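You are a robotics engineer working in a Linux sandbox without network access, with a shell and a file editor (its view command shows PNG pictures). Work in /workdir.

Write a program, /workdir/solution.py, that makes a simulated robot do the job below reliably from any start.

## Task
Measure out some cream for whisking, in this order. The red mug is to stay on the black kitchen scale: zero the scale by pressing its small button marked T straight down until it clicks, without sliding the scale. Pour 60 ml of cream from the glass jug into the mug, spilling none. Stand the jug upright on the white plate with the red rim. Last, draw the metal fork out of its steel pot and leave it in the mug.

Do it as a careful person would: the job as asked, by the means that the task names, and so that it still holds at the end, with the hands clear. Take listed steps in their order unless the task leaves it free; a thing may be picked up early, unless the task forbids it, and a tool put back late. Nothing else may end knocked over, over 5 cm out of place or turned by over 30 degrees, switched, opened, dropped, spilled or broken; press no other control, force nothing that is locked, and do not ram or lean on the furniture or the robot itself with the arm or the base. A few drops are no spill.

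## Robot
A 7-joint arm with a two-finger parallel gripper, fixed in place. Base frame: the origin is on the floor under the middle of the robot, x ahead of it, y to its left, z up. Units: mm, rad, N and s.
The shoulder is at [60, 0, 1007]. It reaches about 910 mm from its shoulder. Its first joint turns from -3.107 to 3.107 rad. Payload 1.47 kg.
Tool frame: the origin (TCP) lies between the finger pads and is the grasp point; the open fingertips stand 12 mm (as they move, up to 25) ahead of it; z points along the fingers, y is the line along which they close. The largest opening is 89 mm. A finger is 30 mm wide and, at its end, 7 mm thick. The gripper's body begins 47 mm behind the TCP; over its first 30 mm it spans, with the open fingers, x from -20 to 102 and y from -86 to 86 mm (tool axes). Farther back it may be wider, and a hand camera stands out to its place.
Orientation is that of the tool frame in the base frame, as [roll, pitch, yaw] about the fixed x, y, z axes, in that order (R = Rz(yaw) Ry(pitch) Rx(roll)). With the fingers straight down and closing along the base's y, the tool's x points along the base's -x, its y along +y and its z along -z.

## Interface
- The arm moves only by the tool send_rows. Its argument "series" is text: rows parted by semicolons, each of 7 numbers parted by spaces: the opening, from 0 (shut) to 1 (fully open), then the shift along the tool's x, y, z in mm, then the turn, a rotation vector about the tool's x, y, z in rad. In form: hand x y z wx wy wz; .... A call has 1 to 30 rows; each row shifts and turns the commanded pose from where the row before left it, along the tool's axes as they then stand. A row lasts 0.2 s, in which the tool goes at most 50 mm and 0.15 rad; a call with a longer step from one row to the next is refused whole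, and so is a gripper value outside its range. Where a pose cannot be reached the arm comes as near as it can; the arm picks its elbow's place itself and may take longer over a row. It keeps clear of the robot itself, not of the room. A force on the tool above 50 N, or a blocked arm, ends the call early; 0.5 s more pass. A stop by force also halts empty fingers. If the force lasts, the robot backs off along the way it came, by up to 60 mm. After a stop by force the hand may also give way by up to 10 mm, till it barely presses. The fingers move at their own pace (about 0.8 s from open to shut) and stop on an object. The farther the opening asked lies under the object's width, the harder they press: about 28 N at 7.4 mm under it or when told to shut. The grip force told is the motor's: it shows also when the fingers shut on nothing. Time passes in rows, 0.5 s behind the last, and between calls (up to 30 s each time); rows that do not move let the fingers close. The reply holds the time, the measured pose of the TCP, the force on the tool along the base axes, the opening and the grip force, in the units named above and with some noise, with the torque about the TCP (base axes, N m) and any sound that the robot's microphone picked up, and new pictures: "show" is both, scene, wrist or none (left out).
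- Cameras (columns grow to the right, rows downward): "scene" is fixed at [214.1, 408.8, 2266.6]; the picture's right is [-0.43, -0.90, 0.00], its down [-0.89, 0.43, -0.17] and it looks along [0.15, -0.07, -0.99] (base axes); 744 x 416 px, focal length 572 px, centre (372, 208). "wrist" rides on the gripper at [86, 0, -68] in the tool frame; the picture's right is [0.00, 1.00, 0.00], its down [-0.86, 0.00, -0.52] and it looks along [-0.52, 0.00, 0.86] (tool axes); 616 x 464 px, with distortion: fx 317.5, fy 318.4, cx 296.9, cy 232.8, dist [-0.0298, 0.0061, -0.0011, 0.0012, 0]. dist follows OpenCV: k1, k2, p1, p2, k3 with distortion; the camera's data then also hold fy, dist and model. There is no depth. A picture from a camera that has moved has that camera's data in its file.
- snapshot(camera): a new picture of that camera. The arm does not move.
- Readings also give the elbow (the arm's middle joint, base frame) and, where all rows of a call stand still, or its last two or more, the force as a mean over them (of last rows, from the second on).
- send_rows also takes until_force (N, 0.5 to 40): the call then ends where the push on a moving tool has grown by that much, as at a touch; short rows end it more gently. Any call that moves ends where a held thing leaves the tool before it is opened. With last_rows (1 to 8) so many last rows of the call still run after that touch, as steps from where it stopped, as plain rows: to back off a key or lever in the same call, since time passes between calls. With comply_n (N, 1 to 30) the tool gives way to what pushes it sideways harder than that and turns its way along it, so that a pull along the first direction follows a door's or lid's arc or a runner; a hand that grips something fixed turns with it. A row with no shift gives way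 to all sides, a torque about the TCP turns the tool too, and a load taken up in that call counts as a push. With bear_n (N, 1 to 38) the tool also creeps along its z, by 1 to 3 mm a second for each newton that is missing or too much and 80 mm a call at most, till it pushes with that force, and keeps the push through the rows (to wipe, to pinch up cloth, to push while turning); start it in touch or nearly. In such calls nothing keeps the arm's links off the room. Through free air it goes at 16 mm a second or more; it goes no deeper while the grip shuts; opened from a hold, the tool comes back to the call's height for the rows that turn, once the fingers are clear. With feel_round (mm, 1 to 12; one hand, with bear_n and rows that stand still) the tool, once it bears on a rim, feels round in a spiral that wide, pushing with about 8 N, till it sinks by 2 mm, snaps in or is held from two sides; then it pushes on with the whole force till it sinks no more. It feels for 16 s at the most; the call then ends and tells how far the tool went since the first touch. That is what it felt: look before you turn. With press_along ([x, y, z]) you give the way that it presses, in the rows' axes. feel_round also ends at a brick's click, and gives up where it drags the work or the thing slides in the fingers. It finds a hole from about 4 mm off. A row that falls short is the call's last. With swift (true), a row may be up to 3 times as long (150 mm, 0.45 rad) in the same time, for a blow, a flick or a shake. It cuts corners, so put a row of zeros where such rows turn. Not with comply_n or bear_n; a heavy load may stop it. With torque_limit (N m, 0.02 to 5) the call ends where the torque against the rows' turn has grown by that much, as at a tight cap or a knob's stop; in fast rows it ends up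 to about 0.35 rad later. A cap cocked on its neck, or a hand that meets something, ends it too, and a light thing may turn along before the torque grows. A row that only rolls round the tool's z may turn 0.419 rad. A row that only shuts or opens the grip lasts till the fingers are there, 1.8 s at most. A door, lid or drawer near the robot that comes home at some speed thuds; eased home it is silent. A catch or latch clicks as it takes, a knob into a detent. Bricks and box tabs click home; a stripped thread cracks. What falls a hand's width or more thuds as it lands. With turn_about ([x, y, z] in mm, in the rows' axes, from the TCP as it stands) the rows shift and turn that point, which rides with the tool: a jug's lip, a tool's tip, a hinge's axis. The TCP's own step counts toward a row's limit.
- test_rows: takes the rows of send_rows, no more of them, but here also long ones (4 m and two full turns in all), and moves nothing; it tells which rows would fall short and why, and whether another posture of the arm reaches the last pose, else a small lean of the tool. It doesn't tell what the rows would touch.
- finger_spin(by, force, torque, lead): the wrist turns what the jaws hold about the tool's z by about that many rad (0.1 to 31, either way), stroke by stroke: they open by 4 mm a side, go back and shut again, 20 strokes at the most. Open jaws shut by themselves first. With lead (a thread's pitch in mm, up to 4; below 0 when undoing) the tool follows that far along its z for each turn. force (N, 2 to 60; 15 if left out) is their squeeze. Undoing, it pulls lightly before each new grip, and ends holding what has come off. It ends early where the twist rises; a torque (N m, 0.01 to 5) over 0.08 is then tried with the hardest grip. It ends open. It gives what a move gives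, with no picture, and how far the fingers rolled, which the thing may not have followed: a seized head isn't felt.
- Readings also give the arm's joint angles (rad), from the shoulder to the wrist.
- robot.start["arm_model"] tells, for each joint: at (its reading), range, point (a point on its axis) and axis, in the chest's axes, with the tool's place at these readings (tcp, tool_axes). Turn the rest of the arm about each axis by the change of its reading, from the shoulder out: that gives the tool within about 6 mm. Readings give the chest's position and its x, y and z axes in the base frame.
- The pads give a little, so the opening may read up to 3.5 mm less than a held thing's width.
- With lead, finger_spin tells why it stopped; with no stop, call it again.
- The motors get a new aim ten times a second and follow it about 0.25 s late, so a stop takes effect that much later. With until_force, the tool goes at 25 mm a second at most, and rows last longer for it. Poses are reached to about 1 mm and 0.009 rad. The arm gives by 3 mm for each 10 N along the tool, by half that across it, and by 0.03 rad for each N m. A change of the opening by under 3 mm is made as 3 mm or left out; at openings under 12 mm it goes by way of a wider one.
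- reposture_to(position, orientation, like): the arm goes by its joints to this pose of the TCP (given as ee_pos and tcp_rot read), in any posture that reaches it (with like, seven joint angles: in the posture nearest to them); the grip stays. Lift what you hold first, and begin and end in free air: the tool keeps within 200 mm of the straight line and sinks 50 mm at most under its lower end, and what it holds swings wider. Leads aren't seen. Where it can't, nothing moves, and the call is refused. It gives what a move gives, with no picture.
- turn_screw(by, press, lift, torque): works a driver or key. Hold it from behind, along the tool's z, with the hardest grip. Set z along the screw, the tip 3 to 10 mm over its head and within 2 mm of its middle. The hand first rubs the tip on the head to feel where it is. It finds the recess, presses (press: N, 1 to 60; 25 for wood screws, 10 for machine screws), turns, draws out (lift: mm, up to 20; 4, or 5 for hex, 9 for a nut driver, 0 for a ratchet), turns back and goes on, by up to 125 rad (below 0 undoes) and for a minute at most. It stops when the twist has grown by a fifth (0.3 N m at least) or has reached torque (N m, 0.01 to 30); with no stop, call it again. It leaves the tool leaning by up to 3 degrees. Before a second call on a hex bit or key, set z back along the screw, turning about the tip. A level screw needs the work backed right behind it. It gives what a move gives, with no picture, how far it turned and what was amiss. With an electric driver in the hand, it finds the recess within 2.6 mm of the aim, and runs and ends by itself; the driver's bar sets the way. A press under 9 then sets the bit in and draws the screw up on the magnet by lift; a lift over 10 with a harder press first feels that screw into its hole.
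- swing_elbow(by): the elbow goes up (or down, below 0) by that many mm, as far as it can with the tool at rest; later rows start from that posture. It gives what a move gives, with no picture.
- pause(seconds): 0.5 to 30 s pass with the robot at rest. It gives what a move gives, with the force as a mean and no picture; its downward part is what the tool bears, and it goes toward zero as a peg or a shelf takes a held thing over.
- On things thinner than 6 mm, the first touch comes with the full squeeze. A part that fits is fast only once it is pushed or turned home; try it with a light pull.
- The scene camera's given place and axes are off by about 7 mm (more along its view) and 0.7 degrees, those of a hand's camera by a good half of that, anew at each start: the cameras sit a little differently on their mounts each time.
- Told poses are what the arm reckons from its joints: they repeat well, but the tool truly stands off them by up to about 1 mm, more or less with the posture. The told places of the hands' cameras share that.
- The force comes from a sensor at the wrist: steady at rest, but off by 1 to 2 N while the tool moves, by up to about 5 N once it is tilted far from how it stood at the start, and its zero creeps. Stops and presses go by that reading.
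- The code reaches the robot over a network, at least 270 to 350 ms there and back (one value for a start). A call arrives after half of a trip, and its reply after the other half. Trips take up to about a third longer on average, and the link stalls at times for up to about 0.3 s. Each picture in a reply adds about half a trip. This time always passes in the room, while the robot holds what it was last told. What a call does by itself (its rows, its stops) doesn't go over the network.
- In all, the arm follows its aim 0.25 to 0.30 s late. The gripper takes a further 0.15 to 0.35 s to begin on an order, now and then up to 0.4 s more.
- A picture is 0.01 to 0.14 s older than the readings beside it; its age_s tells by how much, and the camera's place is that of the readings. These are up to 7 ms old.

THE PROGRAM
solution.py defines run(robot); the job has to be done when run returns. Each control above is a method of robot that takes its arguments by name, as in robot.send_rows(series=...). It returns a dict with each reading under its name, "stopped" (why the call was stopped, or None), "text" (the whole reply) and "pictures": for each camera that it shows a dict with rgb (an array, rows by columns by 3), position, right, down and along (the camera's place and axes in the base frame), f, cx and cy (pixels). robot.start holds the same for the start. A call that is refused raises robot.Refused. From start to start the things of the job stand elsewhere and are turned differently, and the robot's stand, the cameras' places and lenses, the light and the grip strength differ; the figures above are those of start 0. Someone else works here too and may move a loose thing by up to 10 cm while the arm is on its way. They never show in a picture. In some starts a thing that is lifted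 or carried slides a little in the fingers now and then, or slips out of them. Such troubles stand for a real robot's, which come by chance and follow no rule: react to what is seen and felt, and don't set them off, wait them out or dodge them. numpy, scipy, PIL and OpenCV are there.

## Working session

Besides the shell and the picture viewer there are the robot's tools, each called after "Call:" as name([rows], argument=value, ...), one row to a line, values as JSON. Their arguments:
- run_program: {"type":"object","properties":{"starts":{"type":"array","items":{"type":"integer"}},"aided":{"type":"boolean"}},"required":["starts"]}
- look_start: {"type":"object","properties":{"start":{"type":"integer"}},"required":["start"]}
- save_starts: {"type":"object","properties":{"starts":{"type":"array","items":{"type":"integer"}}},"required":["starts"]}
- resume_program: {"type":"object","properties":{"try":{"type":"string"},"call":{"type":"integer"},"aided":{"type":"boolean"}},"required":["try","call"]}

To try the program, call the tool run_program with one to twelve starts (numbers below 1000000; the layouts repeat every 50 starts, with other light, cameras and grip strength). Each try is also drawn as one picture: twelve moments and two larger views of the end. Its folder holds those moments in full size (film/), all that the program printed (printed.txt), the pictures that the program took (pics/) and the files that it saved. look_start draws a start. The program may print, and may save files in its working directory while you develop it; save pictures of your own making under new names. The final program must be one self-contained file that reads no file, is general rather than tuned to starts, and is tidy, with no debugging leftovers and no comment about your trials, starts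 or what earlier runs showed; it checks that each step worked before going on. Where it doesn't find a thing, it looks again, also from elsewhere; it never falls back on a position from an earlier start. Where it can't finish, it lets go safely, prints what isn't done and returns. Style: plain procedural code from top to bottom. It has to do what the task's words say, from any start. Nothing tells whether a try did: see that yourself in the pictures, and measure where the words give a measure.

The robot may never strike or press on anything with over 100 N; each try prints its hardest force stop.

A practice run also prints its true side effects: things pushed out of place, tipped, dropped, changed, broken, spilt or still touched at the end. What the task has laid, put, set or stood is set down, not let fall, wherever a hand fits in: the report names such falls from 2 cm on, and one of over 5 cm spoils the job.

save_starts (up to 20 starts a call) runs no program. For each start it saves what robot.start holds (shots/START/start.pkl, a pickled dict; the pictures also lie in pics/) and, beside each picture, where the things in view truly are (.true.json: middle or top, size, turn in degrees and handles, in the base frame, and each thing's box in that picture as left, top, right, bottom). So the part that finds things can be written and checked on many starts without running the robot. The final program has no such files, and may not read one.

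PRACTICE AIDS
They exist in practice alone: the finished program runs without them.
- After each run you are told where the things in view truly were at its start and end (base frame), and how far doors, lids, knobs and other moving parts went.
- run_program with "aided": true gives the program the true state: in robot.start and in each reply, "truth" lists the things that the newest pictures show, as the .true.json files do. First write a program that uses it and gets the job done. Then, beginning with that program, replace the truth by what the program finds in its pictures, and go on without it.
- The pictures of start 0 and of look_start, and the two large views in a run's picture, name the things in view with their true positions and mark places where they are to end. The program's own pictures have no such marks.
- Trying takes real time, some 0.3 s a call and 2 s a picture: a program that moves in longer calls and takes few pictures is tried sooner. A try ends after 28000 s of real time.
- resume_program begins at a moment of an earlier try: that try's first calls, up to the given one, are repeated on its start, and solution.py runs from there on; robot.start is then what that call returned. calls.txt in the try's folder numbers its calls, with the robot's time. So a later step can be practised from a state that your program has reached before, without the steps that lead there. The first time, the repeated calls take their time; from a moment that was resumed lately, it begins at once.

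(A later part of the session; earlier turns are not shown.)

```bash
cd /workdir; sed -n 420,780p sol.py
```

```text
def find_mug(pic, guess):
    """The point of the counter under the middle of the mug's red rim, or None."""
    mug, mark = slide(pic, edges(-redness(pic), 6, 1.2), ring(37, MUG_TOP), guess, 60)
    return mug if mark > 0.4 else None


def survey_scale(robot, scale):
    """Measure the scale and the mug from close by, wherever they stand now; the hand ends over the display."""
    for offset in ([0, -20, 500], [-100, -60, 480], [100, -60, 480]):
        rough = spot_scale(overview(robot, scale, offset, 6 * DEG))
        if rough is None:
            continue
        pic = look_from(robot, beside(rough, [0, -40, 360]), rough[1] + 90 * DEG)
        scale, mark = fit_scale(pic, rough, [6, 0.04, 2 * DEG])
        mug = find_mug(pic, scale[0])
        if mark > 0.5 and mug is not None:
            return scale, mug, pic
    raise Trouble("the scale with the mug on it is not to be seen")


def find_button(pic, scale):
    """The top of the button that is marked T, or None."""
    letter = chain([[-1, 2.6, 0], [-1, -4.7, 0], [1, -4.7, 0], [1, 2.6, 0], [4, 2.6, 0], [4, 4.7, 0],
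                    [-4, 4.7, 0], [-4, 2.6, 0], [-1, 2.6, 0]], 2)
    button, mark = slide(pic, edges(pic["rgb"][..., 1], 10), letter @ yaw(scale[1]).T, beside(scale, BUTTON), 12)
    return button if mark > 0.2 else None


def zero_scale(robot, scale):
    """Press the T button with the shut fingertips till it clicks, and see that the display shows 0."""
    scale, mug, pic = survey_scale(robot, scale)
    button = find_button(pic, scale)
    require(button is not None, "the T button is not to be seen")
    down = hand(scale[1], 0)
    move(robot, [(button + 150 * UP, hand(scale[1] + 45 * DEG, 10 * DEG)), (button + 120 * UP, down)], 0)
    move(robot, [(button + 60 * UP, down)], 0, mm=25)
    button = find_button(look(robot), scale)
    require(button is not None, "the T button has moved")
    move(robot, [(button + 33 * UP, down)], 0, mm=15, rest=1)
    steer(robot, [(button + 14 * UP, down)], 0, mm=1.5, until_force=5)
    clicked = "click" in str(now["heard"])
    move(robot, [(button + 190 * UP, down)], 0)
    pic = look_from(robot, beside(scale, [0, -60, 320]), scale[1] + 90 * DEG)
    require(clicked, "the T button did not click")
    require(read_display(pic, scale) == 0, "the display does not show 0")
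    return scale


# ---------------------------------------------------------------- the plate

def find_plate(pic, guess, slack):
    """The middle of the red-rimmed white plate within the slack of the guess, or None."""
    red = smooth(redness(pic), 1.0)
    spokes = ring(1, 0, 32)[:, 0]

    def mark(points):
        inside, *band = [probe(red, project(pic, points[:, None] + spokes * radius + 24 * UP))
                         for radius in (80, 90, 92.5, 95)]
        return (np.clip(np.max(band, 0) - inside, 0, 25) / 25 * np.clip(2 - abs(inside) / 12, 0, 1)).mean(-1)

    points = grid((guess, 0), (-slack, slack), (-slack, slack), 5.0)
    best = points[np.argmax(mark(points))]
    field = edges(-red, 3, 2.5)
    plate, fit = slide(pic, field, ring(90, 24), best, 8)
    return plate if fit > 0.15 else None


def survey_plate(robot, scale):
    for offset in ([100, -60, 500], [0, -100, 520], [-100, -60, 500]):
        plate = find_plate(overview(robot, scale, offset), beside(scale, [2 * offset[0], 0, 0]), 260)
        if plate is not None:
            return plate
    raise Trouble("the plate is not to be seen")


# ---------------------------------------------------------------- the jug

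def rim_outline():
    return np.vstack([ring(JUG_RADIUS - 1.3, JUG_TOP), ring(JUG_RADIUS + 1.3, JUG_TOP)])


def spot_jug(pic, scale):
    """The likeliest spots for the jug: a pale round patch of cream under a ring of glass."""
    red, blue = smooth(pic["rgb"][..., 0], 1.2), smooth(pic["rgb"][..., 2], 1.2)
    pale = np.minimum(2 * blue - red, blue)
    points = grid(scale, (-340, 340), (-220, 220), 4.0)
    cream = np.vstack([ring(26, 60, 8), ring(12, 60, 4), ring(20, 30, 4)])
    inner = np.sort(probe(pale, project(pic, points[:, None] + cream[:, 0])))[:, 2]
    outer = np.sort(probe(pale, project(pic, points[:, None] + ring(68, 40, 16)[:, 0])))[:, 10]
    contrast = (inner - outer) / np.percentile(blue, 90)
    keep = np.argsort(-contrast)[:1500]
    points, field = points[keep], edges(pale, 3, 1.5)
    surface = np.max([np.sort(support(pic, field, put(ring(39, height, 24), points)))[:, :16].mean(-1)
                      for height in (45, 55, 65, 75)], 0)
    rim = support(pic, glass_edges(pic), put(ring(JUG_RADIUS, JUG_TOP, 32), points)).mean(-1)
    return peaks(points, 3 * np.minimum(contrast[keep], 0.2) + surface + rim, 2, 60)


def fit_handle(pics, foot, headings):
    """The heading at which the handle's two outlines show best in these pictures, and how well."""
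    spine = chain([[-50, 0, 115.5], [-57, 0, 116], [-66, 0, 113], [-74, 0, 104], [-79, 0, 87], [-77, 0, 68],
                   [-72, 0, 54], [-63, 0, 43]], 3)
    spine = put(spine, foot, yaw(headings))
    marks = 0
    for pic in pics:
        side = np.cross(spine[..., 1, :] - spine[..., 0, :], spine[..., 0, :] - pic["at"])[..., None, :]
        side *= 5.5 / np.linalg.norm(side, axis=-1, keepdims=True)
        marks = marks + support(pic, glass_edges(pic), np.concatenate([spine + side, spine - side], 1)).mean(-1)
    return headings[np.argmax(marks)], marks.max() / len(pics)


def find_jug(robot, scale):
    """The jug's place: its rim is measured from straight above, its handle from three sides."""
    away = scale[1] + 90 * DEG
    for offset in ([-180, -50, 500], [0, -90, 520], [-120, 40, 480], [120, -50, 500]):
        for spot in spot_jug(overview(robot, scale, offset), scale):
            top = look_from(robot, spot + 340 * UP, away)
            foot, mark = slide(top, glass_edges(top), rim_outline(), spot, 40)
            white = probe(top["rgb"][..., 1].copy(), project(top, foot + ring(15, 60, 8)[:, 0]))
            if mark < 0.42 or np.median(white) < np.median(top["rgb"][..., 1]) * 0.8:
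                continue
            inward = yaw(bearing(scale[0], foot))[:, 0]
            pics = [top, look_from(robot, foot - 80 * yaw(scale[1])[:, 0] + 340 * UP, away),
                    look_from(robot, foot + 100 * inward + 340 * UP, away)]
            heading, mark = fit_handle(pics, foot, np.arange(-180, 180) * DEG)
            if mark > 0.16:
                return foot, heading
    raise Trouble("the jug is not to be seen")


def plan_turn(jug, goal):
    """Tool poses that pinch the rim away from the handle and take the jug as near to the goal as the arm can."""
    for tilt in np.arange(0, 35, 5) * DEG:
        for turn in wrap(goal[1] - jug[1]) * np.array([1, 0.5, 0.25]):
            for heading in bearing(jug[0]) - turn / 2 + np.array([0, 20, -20, 40, -40, 60, -60]) * DEG:
                for side in (1, -1):
                    way = [(jug[0] + (goal[0] - jug[0]) * k + yaw(heading + turn * k) @ [0, side * 45.5, JUG_TOP + 5],
                            hand(heading + turn * k, tilt)) for k in np.linspace(0, 1, int(abs(turn) / 0.1) + 4)]
                    off_handle = np.cos(heading + side * 90 * DEG - jug[1]) > -0.5
                    if off_handle and all(in_reach(point + 45 * UP, axes) for point, axes in way):
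                        return way, (goal[0], jug[1] + turn)
    raise Trouble("the jug is out of reach")


def turn_jug(robot, jug, goal):
    """Turn and draw the jug on the counter by its rim; gives its new place."""
    way, reached = plan_turn(jug, goal)
    point, axes = way[0]
    move(robot, [(point + 85 * UP, axes), (point + 45 * UP, axes)], 30)
    pic = look(robot)
    foot, mark = slide(pic, glass_edges(pic), rim_outline(), jug[0], 8)
    require(mark > 0.25 and np.linalg.norm(foot - jug[0]) < 7, "the jug has moved")
    move(robot, [way[0]], 30, mm=10, until_force=6)
    require(2 < fingers_to(robot, 0) < 12, "the fingers missed the jug's rim")
    move(robot, way[1:], 0, mm=12)
    fingers_to(robot, 30)
    point, axes = tool()
    move(robot, [(point + 50 * UP, axes)], 30, mm=25)
    return reached


def holding(foot, axes, back=0.0):
    """The tool's pose that gives the jug this pose, as it now sits in the grip."""
    frame = axes @ pitch(-now["slip"][3])
    tool_axes = frame @ hand(0, GRASP_TILT)
    return foot + axes @ HANDLE_GRIP - frame @ now["slip"][:3] - back * tool_axes[:, 2], tool_axes


def held(tool_pose, slip):
    """The jug's pose in a tool at this pose, for one slip (a shift and a swing) or for many."""
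    frame = tool_pose[1] @ hand(0, GRASP_TILT).T
    axes = frame @ pitch(slip[..., 3])
    return tool_pose[0] + slip[..., :3] @ frame.T - axes @ HANDLE_GRIP, axes


def carry_tilt():
    """A jug that has swung in the grip is left to hang so."""
    return CARRY_TILT + max(now["slip"][3], 0)


def carrying(place, tilt, height):
    """The tool's pose with the jug over the place, tipped about the front edge of its foot."""
    axes = yaw(place[1]) @ pitch(tilt)
    return holding(beside(place, [JUG_FOOT, 0, height]) - axes @ [JUG_FOOT, 0, 0], axes)


def track_jug(pic):
    """See by its rim how the jug sits in the grip; False if the rim does not show."""
    require(now["gripper_width"] > 6, "the jug has left the grip")
    field, rim = glass_edges(pic), rim_outline()
    for guess, slack, tries in ((now["slip"], [4, 2, 4, 6 * DEG], 1500),
                                ([0, 0, -14, 20 * DEG], [12, 5, 26, 35 * DEG], 30000)):
        change, mark = search(lambda x: support(pic, field, put(rim, *held(pic["tool"], guess + x))).mean(-1),
                              slack, tries)
        if mark > 0.36:
            now["slip"] = guess + change
            return True
    return False


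def check_grip(pic):
    require(track_jug(pic), "the jug's rim is not to be seen in the grip")
    require(now["slip"][2] > -7 and now["slip"][3] < 9 * DEG, "the jug has slid in the fingers")


def face_handle(robot, jug, back, height):
    """Look at the jug from behind its handle and measure its place anew."""
    now["slip"] = np.zeros(4)
    move(robot, [holding(jug[0] + height * UP, yaw(jug[1]), back)], 40, mm=30)
    pic = look(robot)
    foot, mark = slide(pic, glass_edges(pic), rim_outline(), jug[0], 20)
    heading, handle_mark = fit_handle([pic], foot, jug[1] + np.arange(-25, 26) * DEG)
    require(mark > 0.33 and handle_mark > 0.2, "the jug is not where it should be")
    return foot, heading


def lift_jug(robot, jug):
    """Take the jug by its handle, with the fingertips right up to its wall, and lift it a little."""
    jug = face_handle(robot, jug, 60, 35)
    jug = face_handle(robot, jug, 42, 0)
    jug = beside(jug, [2, 0, 0]), jug[1]
    move(robot, [carrying(jug, 0, 0)], 40, mm=10, until_force=6)
    require(8 < fingers_to(robot, 0) < 16, "the fingers missed the jug's handle")
    check_grip(look(robot))
    now["jug_from"] = jug
    move(robot, [carrying(jug, CARRY_TILT / 2, 3), carrying(jug, CARRY_TILT, 30)], 0, mm=12, rad=0.06)
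    check_grip(look(robot))


def take_jug(robot, scale):
    """Find the jug, bring its handle round to the hand if need be, and lift it."""
    jug = find_jug(robot, scale)
    for _ in range(4):
        x, y, _ = within(scale, jug[0])
        goal = beside(scale, [np.clip(x, -205, 205), -35 if abs(x) > 135 else y, 0]), \
            scale[1] + POUR_HEADING + POUR_ROLL
        if abs(wrap(goal[1] - jug[1])) < 25 * DEG and -55 < within(goal, jug[0])[0] and y > -90:
            straighten_arm(robot, viewpoint(jug[0] + 340 * UP, scale[1] + 90 * DEG))
            lift_jug(robot, jug)
            return
        jug = turn_jug(robot, jug, goal)
        top = overview(robot, (jug[0], scale[1]), [0, 0, 340])
        foot, mark = slide(top, glass_edges(top), rim_outline(), jug[0], 25)
        require(mark > 0.42, "the jug did not follow the hand")
        jug = foot, fit_handle([top], foot, jug[1] + np.arange(-25, 26) * DEG)[0]
    raise Trouble("the jug's handle does not come round")


def carry_to(robot, place):
    """Carry the jug to just above a place; a long way goes higher than the mug."""
    point, axes = tool()
    way = [carrying(place, carry_tilt(), 35)]
    if np.linalg.norm(level(way[0][0] - point)) > 110:
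        over = carrying(place, carry_tilt(), MUG_TOP + 28)
        way = [(np.array([point[0], point[1], max(point[2], over[0][2])]), axes), over] + way
    move(robot, way, 0, mm=18, rad=0.06)


def set_jug_down(robot, ground):
    """Lower the jug onto the front edge of its foot, rock it upright, let go and draw the hand back."""
    def toe():
        foot, axes = held(tool(), now["slip"])
        return foot + JUG_FOOT * axes[:, 0], axes

    for _ in range(3):
        point, axes = tool()
        steer(robot, [(point - (toe()[0][2] - ground + 12) * UP, axes)], 0, mm=2.5, until_force=3.5)
        track_jug(look(robot))
        if toe()[0][2] < ground + 8:
            break
    edge, axes = toe()
    heading = np.arctan2(axes[1, 0], axes[0, 0])
    place = beside((edge, heading), [-JUG_FOOT, 0, 0]), heading
    steer(robot, [carrying(place, tilt, 1) for tilt in np.linspace(np.arcsin(-axes[2, 0]), 0, 5)], 0, mm=8, rad=0.06)
    steer(robot, [carrying(place, 0, -10)], 0, mm=2, until_force=3.5)
    fingers_to(robot, 40)
    now["jug_from"] = None
    point, axes = tool()
    steer(robot, [(point - 45 * axes[:, 2], axes)], 40, mm=15)


def pouring(scale, mug, tilt, before=15.0):
    """The tool's pose with the jug's lip that far before the mug's middle and its wall clear of the mug's rim."""
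    heading = scale[1] + POUR_HEADING
    tilt = max(tilt, carry_tilt())
    height = 10 + np.clip(41 - before, 0, None) * np.tan(92.6 * DEG - max(tilt, 32 * DEG)) + 0.5 * (before - 15)
    tipped = yaw(heading) @ pitch(tilt)
    lip = beside((mug, heading), [-before, 0, MUG_TOP + height])
    return holding(lip - tipped @ [JUG_RADIUS, 0, JUG_TOP], tipped @ yaw(POUR_ROLL))


def weigh(robot, scale):
    for _ in range(3):
        pic = look(robot)
        grams = read_display(pic, scale)
        if grams is not None:
            return grams, pic
    raise Trouble("the display cannot be read")


def dose(robot, scale, mug, tilt, grams):
    """Tilt on in ever finer steps till the display is about to show what is wanted; gives the last tilt."""
    begun, gain, aim, slip = grams, 0, pouring(scale, mug, tilt), now["slip"]
    while grams + 0.8 * gain < WANTED - 0.3:
        degrees = (WANTED - grams - 2.5 * gain) / GRAMS_PER_DEGREE
        if grams == begun:
            tilt += np.clip(0.5 * degrees, 0.15, 1.5) * DEG
        else:
            tilt += np.clip(0.3 * degrees, 0.12 if gain < 2 else 0, 0.6) * DEG
            now["first_tilt"] = tilt - 4 * DEG
        require(tilt < 95 * DEG, "the jug is empty")
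        start, aim = aim, pouring(scale, mug, tilt)
        move(robot, [aim], 0, mm=10, rad=0.03, start=start)
        shown, pic = weigh(robot, scale)
        require(-8 < shown - grams < 45, "the display jumps")
        gain, grams = max(shown - grams, 0), shown
        if grams + 0.8 * gain < WANTED - 0.3:
            check_grip(pic)
            now["slip"] = slip      # following the small changes would jolt the stream
    return tilt


def pour_cream(robot, scale, mug):
    """Pour from the lifted jug, and top up till the display at rest shows what is wanted; gives the grams."""
    point, axes = pouring(scale, mug, CARRY_TILT, 80)
    move(robot, [(point + 70 * UP, axes)], 0, mm=20, rad=0.06)
    grams, pic = weigh(robot, scale)
    if grams >= WANTED - 1:
        return grams
    check_grip(pic)
    seen = find_mug(pic, mug)
    require(seen is not None and np.linalg.norm(seen - mug) < 8, "the mug has moved")
    tilt = now["first_tilt"]
    try:
        move(robot, [pouring(scale, mug, 30 * DEG, 35), pouring(scale, mug, tilt - 9 * DEG)], 0, mm=10, rad=0.05)
        for _ in range(4):
            move(robot, [pouring(scale, mug, tilt)], 0, mm=8, rad=0.02)
            tilt = dose(robot, scale, mug, tilt, grams)
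            move(robot, [pouring(scale, mug, tilt - 9 * DEG)], 0, mm=15, rad=0.08, rest=4)
            grams = weigh(robot, scale)[0]
            if grams >= WANTED - 1:
                break
    finally:
        way_back = ((40 * DEG, 15), (30 * DEG, 35), (CARRY_TILT, 80))
        steer(robot, [pouring(scale, mug, *stage) for stage in way_back], 0, mm=14, rad=0.07)
    return weigh(robot, scale)[0]


def stand_jug_on_plate(robot, scale, plate):
    """Carry the jug to the plate, following it if it has moved, and see that the jug stands in its middle."""
    for _ in range(5):
        place = plate + PLATE_WELL * UP, bearing(plate, beside(scale, [0, -140, 0]))
        track_jug(look(robot))
        carry_to(robot, place)
        pic = look(robot)
        track_jug(pic)
        plate = find_plate(pic, plate, 130)
        require(plate is not None, "the plate is not to be seen past the jug")
        if np.linalg.norm(level(held(pic["tool"], now["slip"])[0] - plate)) > 15:
            continue
        set_jug_down(robot, place[0][2])
```

```bash
cd /workdir; sed -n 780,1075p sol.py
```

```text
        set_jug_down(robot, place[0][2])
        jug = face_handle(robot, place, 60, 35)
        plate = find_plate(look(robot), plate, 130)
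        require(plate is not None, "the plate is not to be seen round the jug")
        if np.linalg.norm(level(jug[0] - plate)) < 25:
            return
        lift_jug(robot, jug)
    raise Trouble("the jug does not come to stand in the plate's middle")


# ---------------------------------------------------------------- the fork

def fork_outline():
    """z runs from the tips of the tines, which bend toward -x, to the end of the handle."""
    half = np.vstack([chain([[-4, y + 0.6 * side, 1], [0, y + 1.1 * side, 20], [0, y + 1.3 * side, 38]], 2)
                      for y in (3.3, 9.8) for side in (-1, 1)]
                     + [chain([[0, 0, 39], [0, 12, 39], [0, 12, 57], [0, 4, 57], [0, 3.1, 78]], 2),
                        chain([[0, 3.1, 78], [0, 10.5, 185]], 8),
                        chain([[0, 10.5, 185], [0, 5.5, FORK_LENGTH], [0, 0, FORK_LENGTH]], 1)])
    return np.vstack([half, half * [1, -1, 1]])


def fork_edges(pic):
    return edges(np.sqrt(pic["rgb"][..., 1]), 0.2, either_way=True)


def leaning(stance, vessel):
    """The pose, from the vessel's foot, of a fork that leans flat against its rim.

    A stance holds the heading of the touch, the lean outward and sideways, the side to which the tines
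    bend, and small allowances outward and upward."""
    bore, floor, top = vessel
    _, outward, sideways, bend, wider, higher = np.split(stance, 6, -1)
    out, along, _ = np.moveaxis(yaw(stance[..., 0]), -1, 0)
    up = unit(out * np.tan(outward) + along * np.tan(sideways) + UP)
    inside = np.minimum((top - floor) / up[..., 2:], 2 * bore / np.hypot(up[..., :1], up[..., 1:2]))
    face = unit(np.cross(up, along))
    tip = out * (bore + wider) + UP * (top + higher) + up * (FORK_LENGTH - inside)
    return tip, np.stack([face * np.sign(bend), np.cross(face, up), -up], -1)


def fit_fork(views, vessel, stance=None):
    """The fork's stance in a vessel, and how well it shows; a view is a picture and the vessel's foot in it."""
    outline, fields = fork_outline(), [fork_edges(pic) for pic, _ in views]

    def mark(stances):
        tip, axes = leaning(stances, vessel)
        fork, marks = put(outline, tip, axes), 0
        points = fork[..., 0, :]
        for (pic, foot), field in zip(views, fields):
            eye = pic["at"] - foot
            below = np.clip((vessel[2] - points[..., 2:]) / (eye[2] - points[..., 2:]), 0, 1)
            through_mouth = np.linalg.norm(level(points + below * (eye - points)), axis=-1) < vessel[0] + 2
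            face_on = np.minimum(abs((unit(eye - tip) * axes[..., 0]).sum(-1)) / 0.4, 1)
            marks += face_on * (support(pic, field, fork + foot) * (through_mouth | (below[..., 0] == 0))).mean(-1)
        return marks / len(views)

    if stance is None:
        middle = np.array([0, 28 * DEG, 0, 0.01, 0, 0])
        stance = middle + search(lambda x: mark(middle + x), [np.pi, 30 * DEG, 12 * DEG, 1, 1, 1], 20000)[0]
    change, best = search(lambda x: mark(stance + x), [12 * DEG, 10 * DEG, 8 * DEG, 2, 2, 3], 4000, 14)
    return stance + change, best


def pot_edges(pic):
    return edges(-np.sqrt(pic["rgb"][..., 1]), 0.6, 1.2)


def view_pot(robot, pose, pot, slack):
    """A picture from this pose, and the foot of the pot as it shows there."""
    move(robot, [pose], 44, mm=35)
    pic = look(robot)
    pot, mark = slide(pic, pot_edges(pic), ring(43, POT_TOP, 32), pot, slack)
    require(mark > 0.4, "the fork's pot is not where it was")
    return pic, pot


def find_fork(robot, scale):
    """Views of the fork's pot, which is known by the size of its dark mouth, and the fork's stance in it."""
    mouth = ring(43, POT_TOP, 32)
    for offset in ([-40, 20, 480], [-160, 0, 480], [100, 0, 480]):
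        pic = overview(robot, scale, offset, 18 * DEG)
        points = grid(scale, (-340, 340), (0, 380), 3.0)
        marks = support(pic, pot_edges(pic), put(mouth, points)).mean(-1)
        pot, mark = slide(pic, pot_edges(pic), mouth, points[np.argmax(marks)], 5)
        if mark < 0.45:
            continue
        views = []
        for shift, pan, ahead in (([60, -130, 370], 110, 18), ([-110, -70, 330], 50, 22), ([0, -25, 360], 90, 0)):
            pose = viewpoint(beside((pot, scale[1]), shift), scale[1] + pan * DEG, ahead * DEG)
            views.append(view_pot(robot, pose, pot, 20))
        stance, mark = fit_fork(views, POT)
        require(mark > 0.19, "the fork is not in its pot")
        return views, stance
    raise Trouble("the fork's pot is not to be seen")


def fork_grip(pot, stance):
    """The tool's pose that takes the fork's head just over the rim, by its edges if the arm can."""
    tip, axes = leaning(stance, POT)
    down = axes[:, 2]
    point = pot + tip + down * np.clip((POT_TOP + 29 - tip[2]) / down[2], 0, 22)
    askew = wrap(2 * (np.arctan2(axes[0, 1], -axes[1, 1]) - bearing(pot))) / 2
    heading = bearing(pot) + np.clip(askew, -40 * DEG, 40 * DEG)
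    in_line = np.arctan2(down @ yaw(heading)[:, 0], -down[2])
    for tilt in np.arange(max(in_line, 25 * DEG), 80 * DEG, 2 * DEG):
        _, y, z = hand(heading, tilt).T
        y = unit(y - down * (y @ down))
        x = unit(np.cross(y, z))
        axes = np.column_stack([x, y, np.cross(x, y)])
        if in_reach(point, axes):
            return point, axes
    raise Trouble("the fork is out of reach")


def track_fork(pic):
    """See how the fork sits between the fingers; False if it does not show there."""
    require(now["gripper_width"] > 0.8, "the fork has left the grip")
    field, outline = fork_edges(pic), fork_outline()
    tip, axes = now["fork"]

    def poses(x):
        return tip + x[..., :3] + [0, 0, 5], Rotation.from_rotvec(x[..., 3:]).as_matrix() @ axes

    x, mark = search(lambda x: support(pic, field, put(put(outline, *poses(x)), *pic["tool"])).mean(-1),
                     [12, 3, 18, 3 * DEG, 25 * DEG, 6 * DEG], 10000, 14)
    if mark > 0.4:
        now["fork"] = poses(x)
    return mark > 0.4


def fork_swing():
    """How much steeper than the fingers the held fork hangs."""
    down = now["fork"][1][:, 2]
    return np.arctan2(-down[0], down[2])


def fork_end(pose):
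    tip, axes = now["fork"]
    return pose[0] + pose[1] @ (tip + FORK_LENGTH * axes[:, 2])


def fork_over(place, vessel, height, axes=None):
    """The tool's pose with the fork's end at this height, and what is under the rim in the vessel's middle.

    Unless the tool's axes are given, the fork leans toward the robot a little less than it would rest."""
    bore, floor, top = vessel
    tilt = min(np.arctan2(2 * bore - 16, top - floor) + fork_swing(), 80 * DEG)
    for axes in [hand(place[1], tilt + more * DEG) for more in range(0, 30, 2)] if axes is None else [axes]:
        down = axes @ now["fork"][1][:, 2]
        end = place[0] + height * UP + level(down) / -down[2] * max(top - height, 0) / 2
        point = end - fork_end((np.zeros(3), axes))
        if in_reach(point, axes):
            break
    return point, axes


def stand_fork(robot, place, vessel):
    """Lower the fork till its end meets the vessel's floor, let go and draw back; False if it meets the rim."""
    _, floor, top = vessel

    def height():
        return (fork_end(tool()) - place[0])[2]

    require(now["gripper_width"] > 0.8, "the fork has left the grip")
    stages = np.clip(height(), floor + 20, 90), floor + 20
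    steer(robot, [fork_over(place, vessel, stage) for stage in stages], 0, mm=6, rad=0.06, until_force=6)
    if now["gripper_width"] > 0.8 and height() > top - 25:
        return False
    for _ in range(2):
        if now["gripper_width"] > 0.8 and height() > floor + 4:
            steer(robot, [fork_over(place, vessel, floor - 10)], 0, mm=1.5, until_force=3.5)
    fingers_to(robot, 45)
    point, axes = tool()
    steer(robot, [(point - 70 * axes[:, 2] + 20 * UP, axes)], 45, mm=15)
    return True


def draw_fork(robot, scale, choosy):
    """Take the fork by its head and draw it out of the pot; gives the hand's heading.

    A fork that is held awkwardly, or has slid while choosy, is stood back in the pot to be taken anew."""
    views, stance = find_fork(robot, scale)
    point, axes = fork_grip(views[-1][1], stance)
    views.append(view_pot(robot, (point - 55 * axes[:, 2], axes), views[-1][1], 10))
    stance, mark = fit_fork(views[-1:] * 2 + views[:-1], POT, stance)
    require(mark > 0.19, "the fork has moved")
    pot = views[-1][1]
    point, axes = fork_grip(pot, stance)
    move(robot, [(point - 28 * axes[:, 2], axes)], 44, mm=15)
    move(robot, [(point, axes)], 44, mm=8, until_force=4)
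    require(0.8 < fingers_to(robot, 0) < 30, "the fingers missed the fork")
    tip, fork_axes = leaning(stance, POT)
    now["fork"] = (pot + tip - point) @ axes * [1, 0, 1], axes.T @ fork_axes
    place = pot, bearing(pot) + 25 * DEG
    height = (fork_end((point, axes)) - pot)[2]
    good = now["gripper_width"] > 20 and fork_swing() < 32 * DEG
    move(robot, [fork_over(place, POT, height + (28 if good else 12), axes)], 0, mm=10)
    if good:
        move(robot, [fork_over(place, POT, stage) for stage in (85, max(height + 28, 110)) if stage > height + 20],
             0, mm=12, rad=0.06)
        good = track_fork(look(robot)) and now["fork"][0][2] < 12 and fork_swing() < 32 * DEG or not choosy
    if not good:
        fingers_to(robot, 0)
        stand_fork(robot, place, POT)
        raise Trouble("the fork was badly held and is back in its pot")
    move(robot, [fork_over(place, POT, stage) for stage in (140, POT_TOP + 30)], 0, mm=14, rad=0.06)
    return place[1]


def put_fork_in_mug(robot, mug, heading):
    """Carry the fork over the mug, see where both now are, and stand the one in the other."""
    track_fork(look(robot))
    point, axes = tool()
    way = [(point + max(mug[2] + POT_TOP + 25 - fork_end((point, axes))[2], 0) * UP, axes)]
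    for _ in range(3):
        move(robot, way + [fork_over((mug, heading), MUG, POT_TOP + 20)], 0, mm=25, rad=0.08)
        pic, way = look(robot), []
        track_fork(pic)
        seen = find_mug(pic, mug)
        mug = mug if seen is None else seen
        move(robot, [fork_over((mug, heading), MUG, MUG_TOP + 20)], 0, mm=15, rad=0.08)
        if stand_fork(robot, (mug, heading), MUG):
            return
    raise Trouble("the fork does not go into the mug")


def fork_is_in_mug(robot, scale, grams):
    """Whether the scale bears the fork on top of the cream, and the fork is seen leaning in the mug."""
    scale, mug, pic = survey_scale(robot, scale)
    return weigh(robot, scale)[0] > grams + 25 and fit_fork([(pic, mug)], MUG)[1] > 0.36, mug


# ---------------------------------------------------------------- the job

def let_go_safely(robot):
    """Set down whatever is still in the hand, open the fingers and draw back."""
    if now["gripper_force"] > 10 and now["gripper_width"] > 3:
        if now["jug_from"]:
            foot, _ = held(tool(), now["slip"])
            if np.linalg.norm(level(foot - now["jug_from"][0])) > 35:
                carry_to(robot, now["jug_from"])
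            set_jug_down(robot, now["jug_from"][0][2])
            return
        point, axes = tool()
        steer(robot, [(point - 200 * UP, axes)], 0, mm=4, until_force=4)
    now["jug_from"] = None
    opening = max(now["gripper_width"], 40)
    fingers_to(robot, opening)
    point, axes = tool()
    steer(robot, [(point - 50 * axes[:, 2], axes)], opening, mm=15)


def run(robot):
    now.update(robot.start, camera_shift=np.zeros(3), slip=np.zeros(4), jug_from=None, first_tilt=45 * DEG)
    point, axes = tool()
    wrist = camera(robot.start["pictures"]["wrist"])
    now.update(camera_at=(wrist["at"] - point) @ axes, camera_axes=axes.T @ wrist["axes"])

    to_do = ["zero the scale", "pour the cream", "stand the jug on the plate", "put the fork in the mug"]
    scale = None
    for attempt in range(10):
        try:
            scale = scale or find_scale(robot)
            if "zero the scale" in to_do:
                scale = zero_scale(robot, scale)
                to_do.remove("zero the scale")
            if "stand the jug on the plate" in to_do:
                plate = survey_plate(robot, scale)
                scale, mug, _ = survey_scale(robot, scale)
                take_jug(robot, scale)
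                if "pour the cream" in to_do:
                    grams = pour_cream(robot, scale, mug)
                    require(grams >= WANTED - 2, "only %d g were poured" % grams)
                    print("Poured %d g of cream." % grams)
                    to_do.remove("pour the cream")
                stand_jug_on_plate(robot, scale, plate)
                to_do.remove("stand the jug on the plate")
            done, mug = fork_is_in_mug(robot, scale, grams)
            if not done:
                put_fork_in_mug(robot, mug, draw_fork(robot, scale, choosy=attempt < 5))
                require(fork_is_in_mug(robot, scale, grams)[0], "the fork is not in the mug")
            print("All done.")
            return
        except (Trouble, robot.Refused) as trouble:
            print("While trying to %s: %s." % (to_do[0], trouble))
        try:
            let_go_safely(robot)
        except (Trouble, robot.Refused) as trouble:
            print("While letting go: %s." % trouble)
            if now["gripper_width"] > 6 and now["jug_from"]:
                set_jug_down(robot, now["jug_from"][0][2])
    print("Not done: %s." % ", ".join(to_do))
```

```bash
cd /workdir; grep -n "the fork" sol_v2.py | head; awk '/-- the fork/,0' sol_v2.py; cat dbg.py
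```

```text
1:"""Zero the scale, pour 60 ml of cream into the mug, stand the jug on the plate, put the fork in the mug.
36:FORK_TIP = np.array([55.0, 0.0, 180.0])     # from the pot's foot, x the way that the fork leans
786:# ---------------------------------------------------------------- the fork
789:    """z runs up the fork to its tines, y across them."""
803:    """The way that the fork leans out of the pot, and how well its tines show there."""
826:    raise Trouble("the fork is not to be seen in its pot")
842:    """Take the fork by its head and draw it out of the pot; gives the way that it leans."""
848:    require(mark > 0.4 and tines_mark > 0.35, "the fork has moved")
852:    require(3 < fingers_to(robot, 0) < 30, "the fingers missed the fork")
855:    require(now["gripper_width"] > 3, "the fork has left the grip")
# ---------------------------------------------------------------- the fork

def fork_axes(lean_heading):
    """z runs up the fork to its tines, y across them."""
    return yaw(lean_heading) @ pitch(FORK_LEAN)


def tines_outline():
    return np.vstack([chain([[0, y + edge, -16], [0, y + edge, 0]], 3)
                      for y in (-10.2, -3.4, 3.4, 10.2) for edge in (-0.8, 0.8)])


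def pot_edges(pic):
    return edges(-np.sqrt(pic["rgb"][..., 1]), 0.6, 1.2)


def fit_fork(pic, pot, headings):
    """The way that the fork leans out of the pot, and how well its tines show there."""
    field = edges(pic["rgb"][..., 1], 6, either_way=True)
    marks = support(pic, field, put(tines_outline(), pot + yaw(headings) @ FORK_TIP, fork_axes(headings))).mean(-1)
    return headings[np.argmax(marks)], marks.max()


def find_fork(robot, scale):
    """The fork's pot, known by the size of its dark mouth, and the way that the tines lean out of it."""
    away = scale[1] + 90 * DEG
    mouth = ring(43, POT_TOP, 32)
    for offset in ([-40, 20, 480], [-160, 0, 480], [100, 0, 480]):
        pic = overview(robot, scale, offset, 18 * DEG)
        points = grid(scale, (-340, 340), (0, 380), 3.0)
        marks = support(pic, pot_edges(pic), put(mouth, points)).mean(-1)
        pot, mark = slide(pic, pot_edges(pic), mouth, points[np.argmax(marks)], 5)
        if mark < 0.45:
            continue
        for shift in ([0, -25, 350], [-30, -50, 350]):
            pic = look_from(robot, beside((pot, scale[1]), shift), away)
            pot, mark = slide(pic, pot_edges(pic), mouth, pot, 20)
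            heading, tines_mark = fit_fork(pic, pot, np.arange(-180, 180, 0.5) * DEG)
            if mark > 0.42 and tines_mark > 0.38:
                return pot, heading
    raise Trouble("the fork is not to be seen in its pot")


def fork_grip(tip, lean_heading, lean, back):
    """The tool's pose in line with a leaning fork, the camera away from the robot."""
    facing = np.cos(lean_heading - bearing(tip)) < 0
    axes = hand(lean_heading + np.pi, lean) if facing else hand(lean_heading, -lean)
    return tip - back * axes[:, 2], axes


def fork_end_at(place, x, z, lean):
    """The tool's pose with the held fork's lower end over the place, x along the way that it leans."""
    return fork_grip(beside(place, [x, 0, z]), place[1], lean, FORK_LENGTH)


def draw_fork(robot, scale):
    """Take the fork by its head and draw it out of the pot; gives the way that it leans."""
    pot, heading = find_fork(robot, scale)
    move(robot, [fork_grip(beside((pot, heading), FORK_TIP), heading, FORK_LEAN, 55)], 44, mm=30)
    pic = look(robot)
    pot, mark = slide(pic, pot_edges(pic), ring(43, POT_TOP, 32), pot, 10)
    heading, tines_mark = fit_fork(pic, pot, heading + np.arange(-15, 15, 0.5) * DEG)
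    require(mark > 0.4 and tines_mark > 0.35, "the fork has moved")
    tip = beside((pot, heading), FORK_TIP)
    move(robot, [fork_grip(tip, heading, FORK_LEAN, 28)], 44, mm=15)
    move(robot, [fork_grip(tip, heading, FORK_LEAN, 0)], 44, mm=8, until_force=4)
    require(3 < fingers_to(robot, 0) < 30, "the fingers missed the fork")
    way_out = ((-32, 35, FORK_LEAN), (-25, 85, 33 * DEG), (-12, 135, 42 * DEG), (5, POT_TOP + 35, 45 * DEG))
    move(robot, [fork_end_at((pot, heading), *stage) for stage in way_out], 0, mm=12, rad=0.06)
    require(now["gripper_width"] > 3, "the fork has left the grip")
    return heading


def put_fork_in_mug(robot, mug, heading):
    """Slide the fork in, leaning much as it will rest, till its end meets the mug's floor; then let go."""
    lean = 32 * DEG
    for x in (0, 15, -15):
        move(robot, [fork_end_at((mug, heading), x, POT_TOP + 25, lean)], 0, mm=22, rad=0.08)
        require(now["gripper_width"] > 3, "the fork has left the grip")
        seen = find_mug(look(robot), mug)
        place = mug if seen is None else seen, heading
        move(robot, [fork_end_at(place, x, MUG_TOP + 25, lean)], 0, mm=15)
        way_in = [fork_end_at(place, *stage, lean) for stage in ((x, MUG_TOP - 20), (-18, 50))]
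        if steer(robot, way_in, 0, mm=5, until_force=6) or tool()[0][2] < way_in[1][0][2] + 15:
            break
    else:
        raise Trouble("the fork does not go into the mug")
    if steer(robot, [fork_end_at(place, -23, 32, lean)], 0, mm=2, until_force=5):
        steer(robot, [fork_end_at(place, -30, 16, lean)], 0, mm=1.5, until_force=3)
    fingers_to(robot, 45)
    point, axes = tool()
    steer(robot, [(point - 80 * axes[:, 2], axes)], 45, mm=15)


# ---------------------------------------------------------------- the job

def let_go_safely(robot):
    """Set down whatever is still in the hand, open the fingers and draw back."""
    if now["gripper_force"] > 10 and now["gripper_width"] > 3:
        if now["jug_from"]:
            foot, _ = held(tool(), now["slip"])
            if np.linalg.norm(level(foot - now["jug_from"][0])) > 35:
                carry_to(robot, now["jug_from"])
            set_jug_down(robot, now["jug_from"][0][2])
            return
        point, axes = tool()
        steer(robot, [(point - 200 * UP, axes)], 0, mm=4, until_force=4)
    now["jug_from"] = None
    opening = max(now["gripper_width"], 40)
    fingers_to(robot, opening)
    point, axes = tool()
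    steer(robot, [(point - 50 * axes[:, 2], axes)], opening, mm=15)


def run(robot):
    now.update(robot.start, camera_shift=np.zeros(3), slip=np.zeros(4), jug_from=None, first_tilt=45 * DEG)
    point, axes = tool()
    wrist = camera(robot.start["pictures"]["wrist"])
    now.update(camera_at=(wrist["at"] - point) @ axes, camera_axes=axes.T @ wrist["axes"])

    to_do = ["zero the scale", "pour the cream", "stand the jug on the plate", "put the fork in the mug"]
    scale = None
    for _ in range(8):
        try:
            scale = scale or find_scale(robot)
            if "zero the scale" in to_do:
                scale = zero_scale(robot, scale)
                to_do.remove("zero the scale")
            if "stand the jug on the plate" in to_do:
                plate = survey_plate(robot, scale)
                scale, mug, _ = survey_scale(robot, scale)
                take_jug(robot, scale)
                if "pour the cream" in to_do:
                    grams = pour_cream(robot, scale, mug)
                    require(grams >= WANTED - 2, "only %d g were poured" % grams)
                    print("Poured %d g of cream." % grams)
                    to_do.remove("pour the cream")
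                stand_jug_on_plate(robot, scale, plate)
                to_do.remove("stand the jug on the plate")
            scale, mug, _ = survey_scale(robot, scale)
            if weigh(robot, scale)[0] < grams + 25:
                put_fork_in_mug(robot, mug, draw_fork(robot, scale))
                overview(robot, scale, [-40, -90, 400])
                require(weigh(robot, scale)[0] >= grams + 25, "the scale does not bear the fork")
            print("All done.")
            return
        except (Trouble, robot.Refused) as trouble:
            print("While trying to %s: %s." % (to_do[0], trouble))
        try:
            let_go_safely(robot)
        except (Trouble, robot.Refused) as trouble:
            print("While letting go: %s." % trouble)
            if now["gripper_width"] > 6 and now["jug_from"]:
                set_jug_down(robot, now["jug_from"][0][2])
    print("Not done: %s." % ", ".join(to_do))


# ======== development logging
import functools, time as _time, traceback as _tb
_depth=[0]; _marks=[]; _npic=[0]
def _log(*a):
    with open('dbg.txt','a') as f: print(*a,file=f)
def _s(x):
    if isinstance(x,dict): return 'pic'
    if isinstance(x,np.ndarray): return str(np.round(x,1).tolist()) if x.size<=4 else 'M'
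    if isinstance(x,(tuple,list)): return '('+','.join(_s(y) for y in x[:4])+')'
    if isinstance(x,(float,np.floating)): return '%.3f'%x
    return str(x)
def _wrap(name):
    fn=globals()[name]
    @functools.wraps(fn)
    def w(*a,**k):
        _depth[0]+=1; t0=_time.process_time(); n0=len(_marks)
        try:
            r=fn(*a,**k); out=_s(r); return r
        except BaseException as e:
            out='!! %s %s'%(type(e).__name__,e)
            if not isinstance(e,Trouble): out+=_tb.format_exc()
            raise
        finally:
            _depth[0]-=1; m=_marks[n0:]; del _marks[n0:]
            if name=='spot_scale': m=sorted(m)[-2:]
            if name=='track_fork': out+=' tip %s swing %.0f'%(_s(now['fork'][0]),fork_swing()/DEG)
            if name=='fit_fork' and not out.startswith('!!'): out=str((r[0]/[DEG,DEG,DEG,1,1,1]).round().tolist())
            if name=='fork_grip' and not out.startswith('!!'): out+=' tilt %.0f'%np.degrees(np.arccos(-r[1][2,2]))
            if name=='track_jug': out+=' slip '+_s(now['slip']/[1,1,1,DEG])
            _log(' '*_depth[0]+'%s t%.0f p%d ->'%(name,now['time_s'],_npic[0]),out,m or '','cpu%.1f'%(_time.process_time()-t0) if _time.process_time()-t0>0.5 else '')
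    globals()[name]=w
for _n in '''calibrate_camera spot_scale read_display find_scale survey_scale find_button zero_scale find_plate spot_jug fit_handle find_jug turn_jug track_jug face_handle lift_jug take_jug carry_to find_mug set_jug_down dose pour_cream stand_jug_on_plate fit_fork find_fork track_fork fork_grip stand_fork fork_is_in_mug draw_fork put_fork_in_mug let_go_safely'''.split():
    if _n in globals(): _wrap(_n)
_search=search
def search(*a,**k):
    r=_search(*a,**k); _marks.append(round(float(r[1]),2)); return r
class _Robot:
    def __init__(s,r): s.r=r; s.start=r.start; s.Refused=r.Refused; s.n=0
    def __getattr__(s,name):
        def call(**k):
            try: r=getattr(s.r,name)(**k)
            except s.Refused as e: _log(' '*_depth[0]+'# REFUSED',name,e); raise
            s.n+=1
            if r.get('time_s',0)>400: raise _Cut()
            if r.get('pictures'): _npic[0]+=1
            if name!='snapshot':
                with open('calls_dbg.txt','a') as f: print(s.n,name,r['time_s'],r['ee_pos'],r['force'],r['wrist_torque'],r['gripper_width'],r['gripper_force'],np.round(r['joint angles'],1),r.get('elbow'),r.get('heard'),r['stopped'],file=f)
                if r['stopped'] or r.get('heard'): _log(' '*_depth[0]+'# call',s.n,r['ee_pos'],r['force'],r.get('heard') or '',(r['stopped'] or '')[:70])
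                if 'short' in r['text']: _log(' '*_depth[0]+'# SHORT',s.n,r['ee_pos'],r['text'][r['text'].find('elbow'):][:330].replace('\n',' | '))
            return r
        return call
_run=run
class _Cut(BaseException): pass
def run(robot):
    try: _run(_Robot(robot))
    except _Cut: print('CUT')
```

```bash
cd /workdir; cp sol_v2.py solution.py; ls runs/022_start21; for s in 28 23; do echo "=== $s"; cat runs/022_start$s/dbg.txt | cut -c1-200 | grep -v "spot_scale\|read_display\|find_mug"; done
```

```text
calls.txt
calls_dbg.txt
dbg.txt
film
film.png
pics
printed.txt
solution.py
=== 28
 calibrate_camera t10 p2 -> None [0.83] cpu1.0
find_scale t10 p2 -> ([434.3, 371.9, 877.2],5.495)  cpu3.5
survey_scale t17 p4 -> (([432.3, 373.4, 870.0],5.490),[445.5, 386.8, 870.0],pic) [0.8] cpu1.9
  fit_fork t33 p9 -> [-100.0, 28.0, -1.0, 0.0, -3.0, 0.0] [0.34, 0.35] cpu6.0
 find_fork t33 p9 -> (((pic,[551.9, 620.7, 870.0]),(pic,[551.8, 621.4, 870.0]),(pic,[552.3, 621.5, 870.0])),M) [0.76, 0.75, 0.65, 0.76] cpu8.7
 fork_grip t33 p9 -> ([542.9, 570.5, 1049.0],M) tilt 30  
 fit_fork t41 p10 -> [-100.0, 28.0, -1.0, 1.0, -3.0, 0.0] [0.44] cpu1.8
 fork_grip t41 p10 -> ([542.7, 571.0, 1049.0],M) tilt 30  
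draw_fork t54 p10 -> !! Trouble DROPPED at 58 [0.73] cpu10.6
let_go_safely t58 p10 -> None  
  fit_fork t75 p14 -> [-102.0, 11.0, 3.0, -2.0, -1.0, 7.0] [0.19, 0.2] cpu6.2
 find_fork t75 p14 -> (((pic,[551.9, 620.8, 870.0]),(pic,[550.7, 621.4, 870.0]),(pic,[552.3, 621.3, 870.0])),M) [0.78, 0.73, 0.57, 0.73] cpu7.4
 fork_grip t75 p14 -> ([544.0, 578.2, 1053.6],M) tilt 33  
 fit_fork t84 p15 -> [-105.0, 17.0, 10.0, -1.0, 2.0, 10.0] [0.15] cpu1.1
draw_fork t84 p15 -> !! Trouble the fork has moved [0.76] cpu8.6
let_go_safely t90 p15 -> None  
  fit_fork t105 p19 -> [-101.0, 11.0, 2.0, -3.0, 3.0, -3.0] [0.19, 0.22] cpu2.6
 find_fork t105 p19 -> (((pic,[551.7, 620.4, 870.0]),(pic,[551.0, 621.3, 870.0]),(pic,[552.2, 621.5, 870.0])),M) [0.78, 0.73, 0.59, 0.73] cpu3.7
 fork_grip t105 p19 -> ([543.8, 573.7, 1049.0],M) tilt 33  
 fit_fork t111 p20 -> [-100.0, 14.0, 11.0, -7.0, 6.0, -1.0] [0.17] cpu0.7
draw_fork t111 p20 -> !! Trouble the fork has moved [0.74] cpu4.4
let_go_safely t116 p20 -> None  
  fit_fork t132 p24 -> [-101.0, 12.0, 3.0, -2.0, 2.0, 6.0] [0.19, 0.21] cpu2.2
 find_fork t132 p24 -> (((pic,[551.6, 620.6, 870.0]),(pic,[550.9, 621.4, 870.0]),(pic,[552.1, 621.3, 870.0])),M) [0.77, 0.73, 0.58, 0.74] cpu3.1
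 fork_grip t132 p24 -> ([544.0, 574.4, 1051.9],M) tilt 33  
 fit_fork t137 p25 -> [-101.0, 15.0, 11.0, -0.0, 5.0, 4.0] [0.17] cpu0.8
draw_fork t137 p25 -> !! Trouble the fork has moved [0.73] cpu3.9
let_go_safely t142 p25 -> None  
  fit_fork t158 p29 -> [-102.0, 15.0, 3.0, -2.0, -1.0, 6.0] [0.17, 0.19] cpu2.9
 find_fork t158 p29 -> !! Trouble the fork is not in its pot [0.77, 0.74, 0.57, 0.72] cpu3.9
draw_fork t158 p29 -> !! Trouble the fork is not in its pot  cpu3.9
=== 23
 calibrate_camera t6 p2 -> None [0.84] cpu1.0
find_scale t6 p2 -> ([436.1, 287.9, 879.1],5.509)  cpu2.2
survey_scale t13 p4 -> (([429.2, 303.7, 869.3],5.492),[443.2, 316.7, 869.3],pic) [0.82] cpu1.6
  fit_fork t28 p9 -> [-100.0, 28.0, -1.0, 2.0, -3.0, 1.0] [0.35, 0.36] cpu6.9
 find_fork t28 p9 -> (((pic,[549.9, 550.4, 869.3]),(pic,[549.7, 551.8, 869.3]),(pic,[550.1, 551.5, 869.3])),M) [0.73, 0.72, 0.68, 0.67] cpu8.9
 fork_grip t28 p9 -> ([540.9, 501.2, 1048.3],M) tilt 28  
 fit_fork t37 p10 -> [-100.0, 28.0, -1.0, 3.0, -3.0, 1.0] [0.47] cpu2.3
 fork_grip t37 p10 -> ([541.8, 500.9, 1048.3],M) tilt 28  
draw_fork t51 p10 -> !! Trouble DROPPED at 78 [0.65] cpu11.3
let_go_safely t54 p10 -> None  
  fit_fork t70 p14 -> [-147.0, -3.0, -1.0, -3.0, -2.0, 7.0] [0.16, 0.19] cpu5.5
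 find_fork t70 p14 -> !! Trouble the fork is not in its pot [0.77, 0.75, 0.63, 0.71] cpu7.0
draw_fork t70 p14 -> !! Trouble the fork is not in its pot  cpu7.0
let_go_safely t80 p14 -> None  
  fit_fork t95 p18 -> [-147.0, -2.0, -2.0, -2.0, -2.0, 6.0] [0.15, 0.18] cpu2.2
 find_fork t95 p18 -> !! Trouble the fork is not in its pot [0.76, 0.75, 0.66, 0.71] cpu3.3
draw_fork t95 p18 -> !! Trouble the fork is not in its pot  cpu3.3
```

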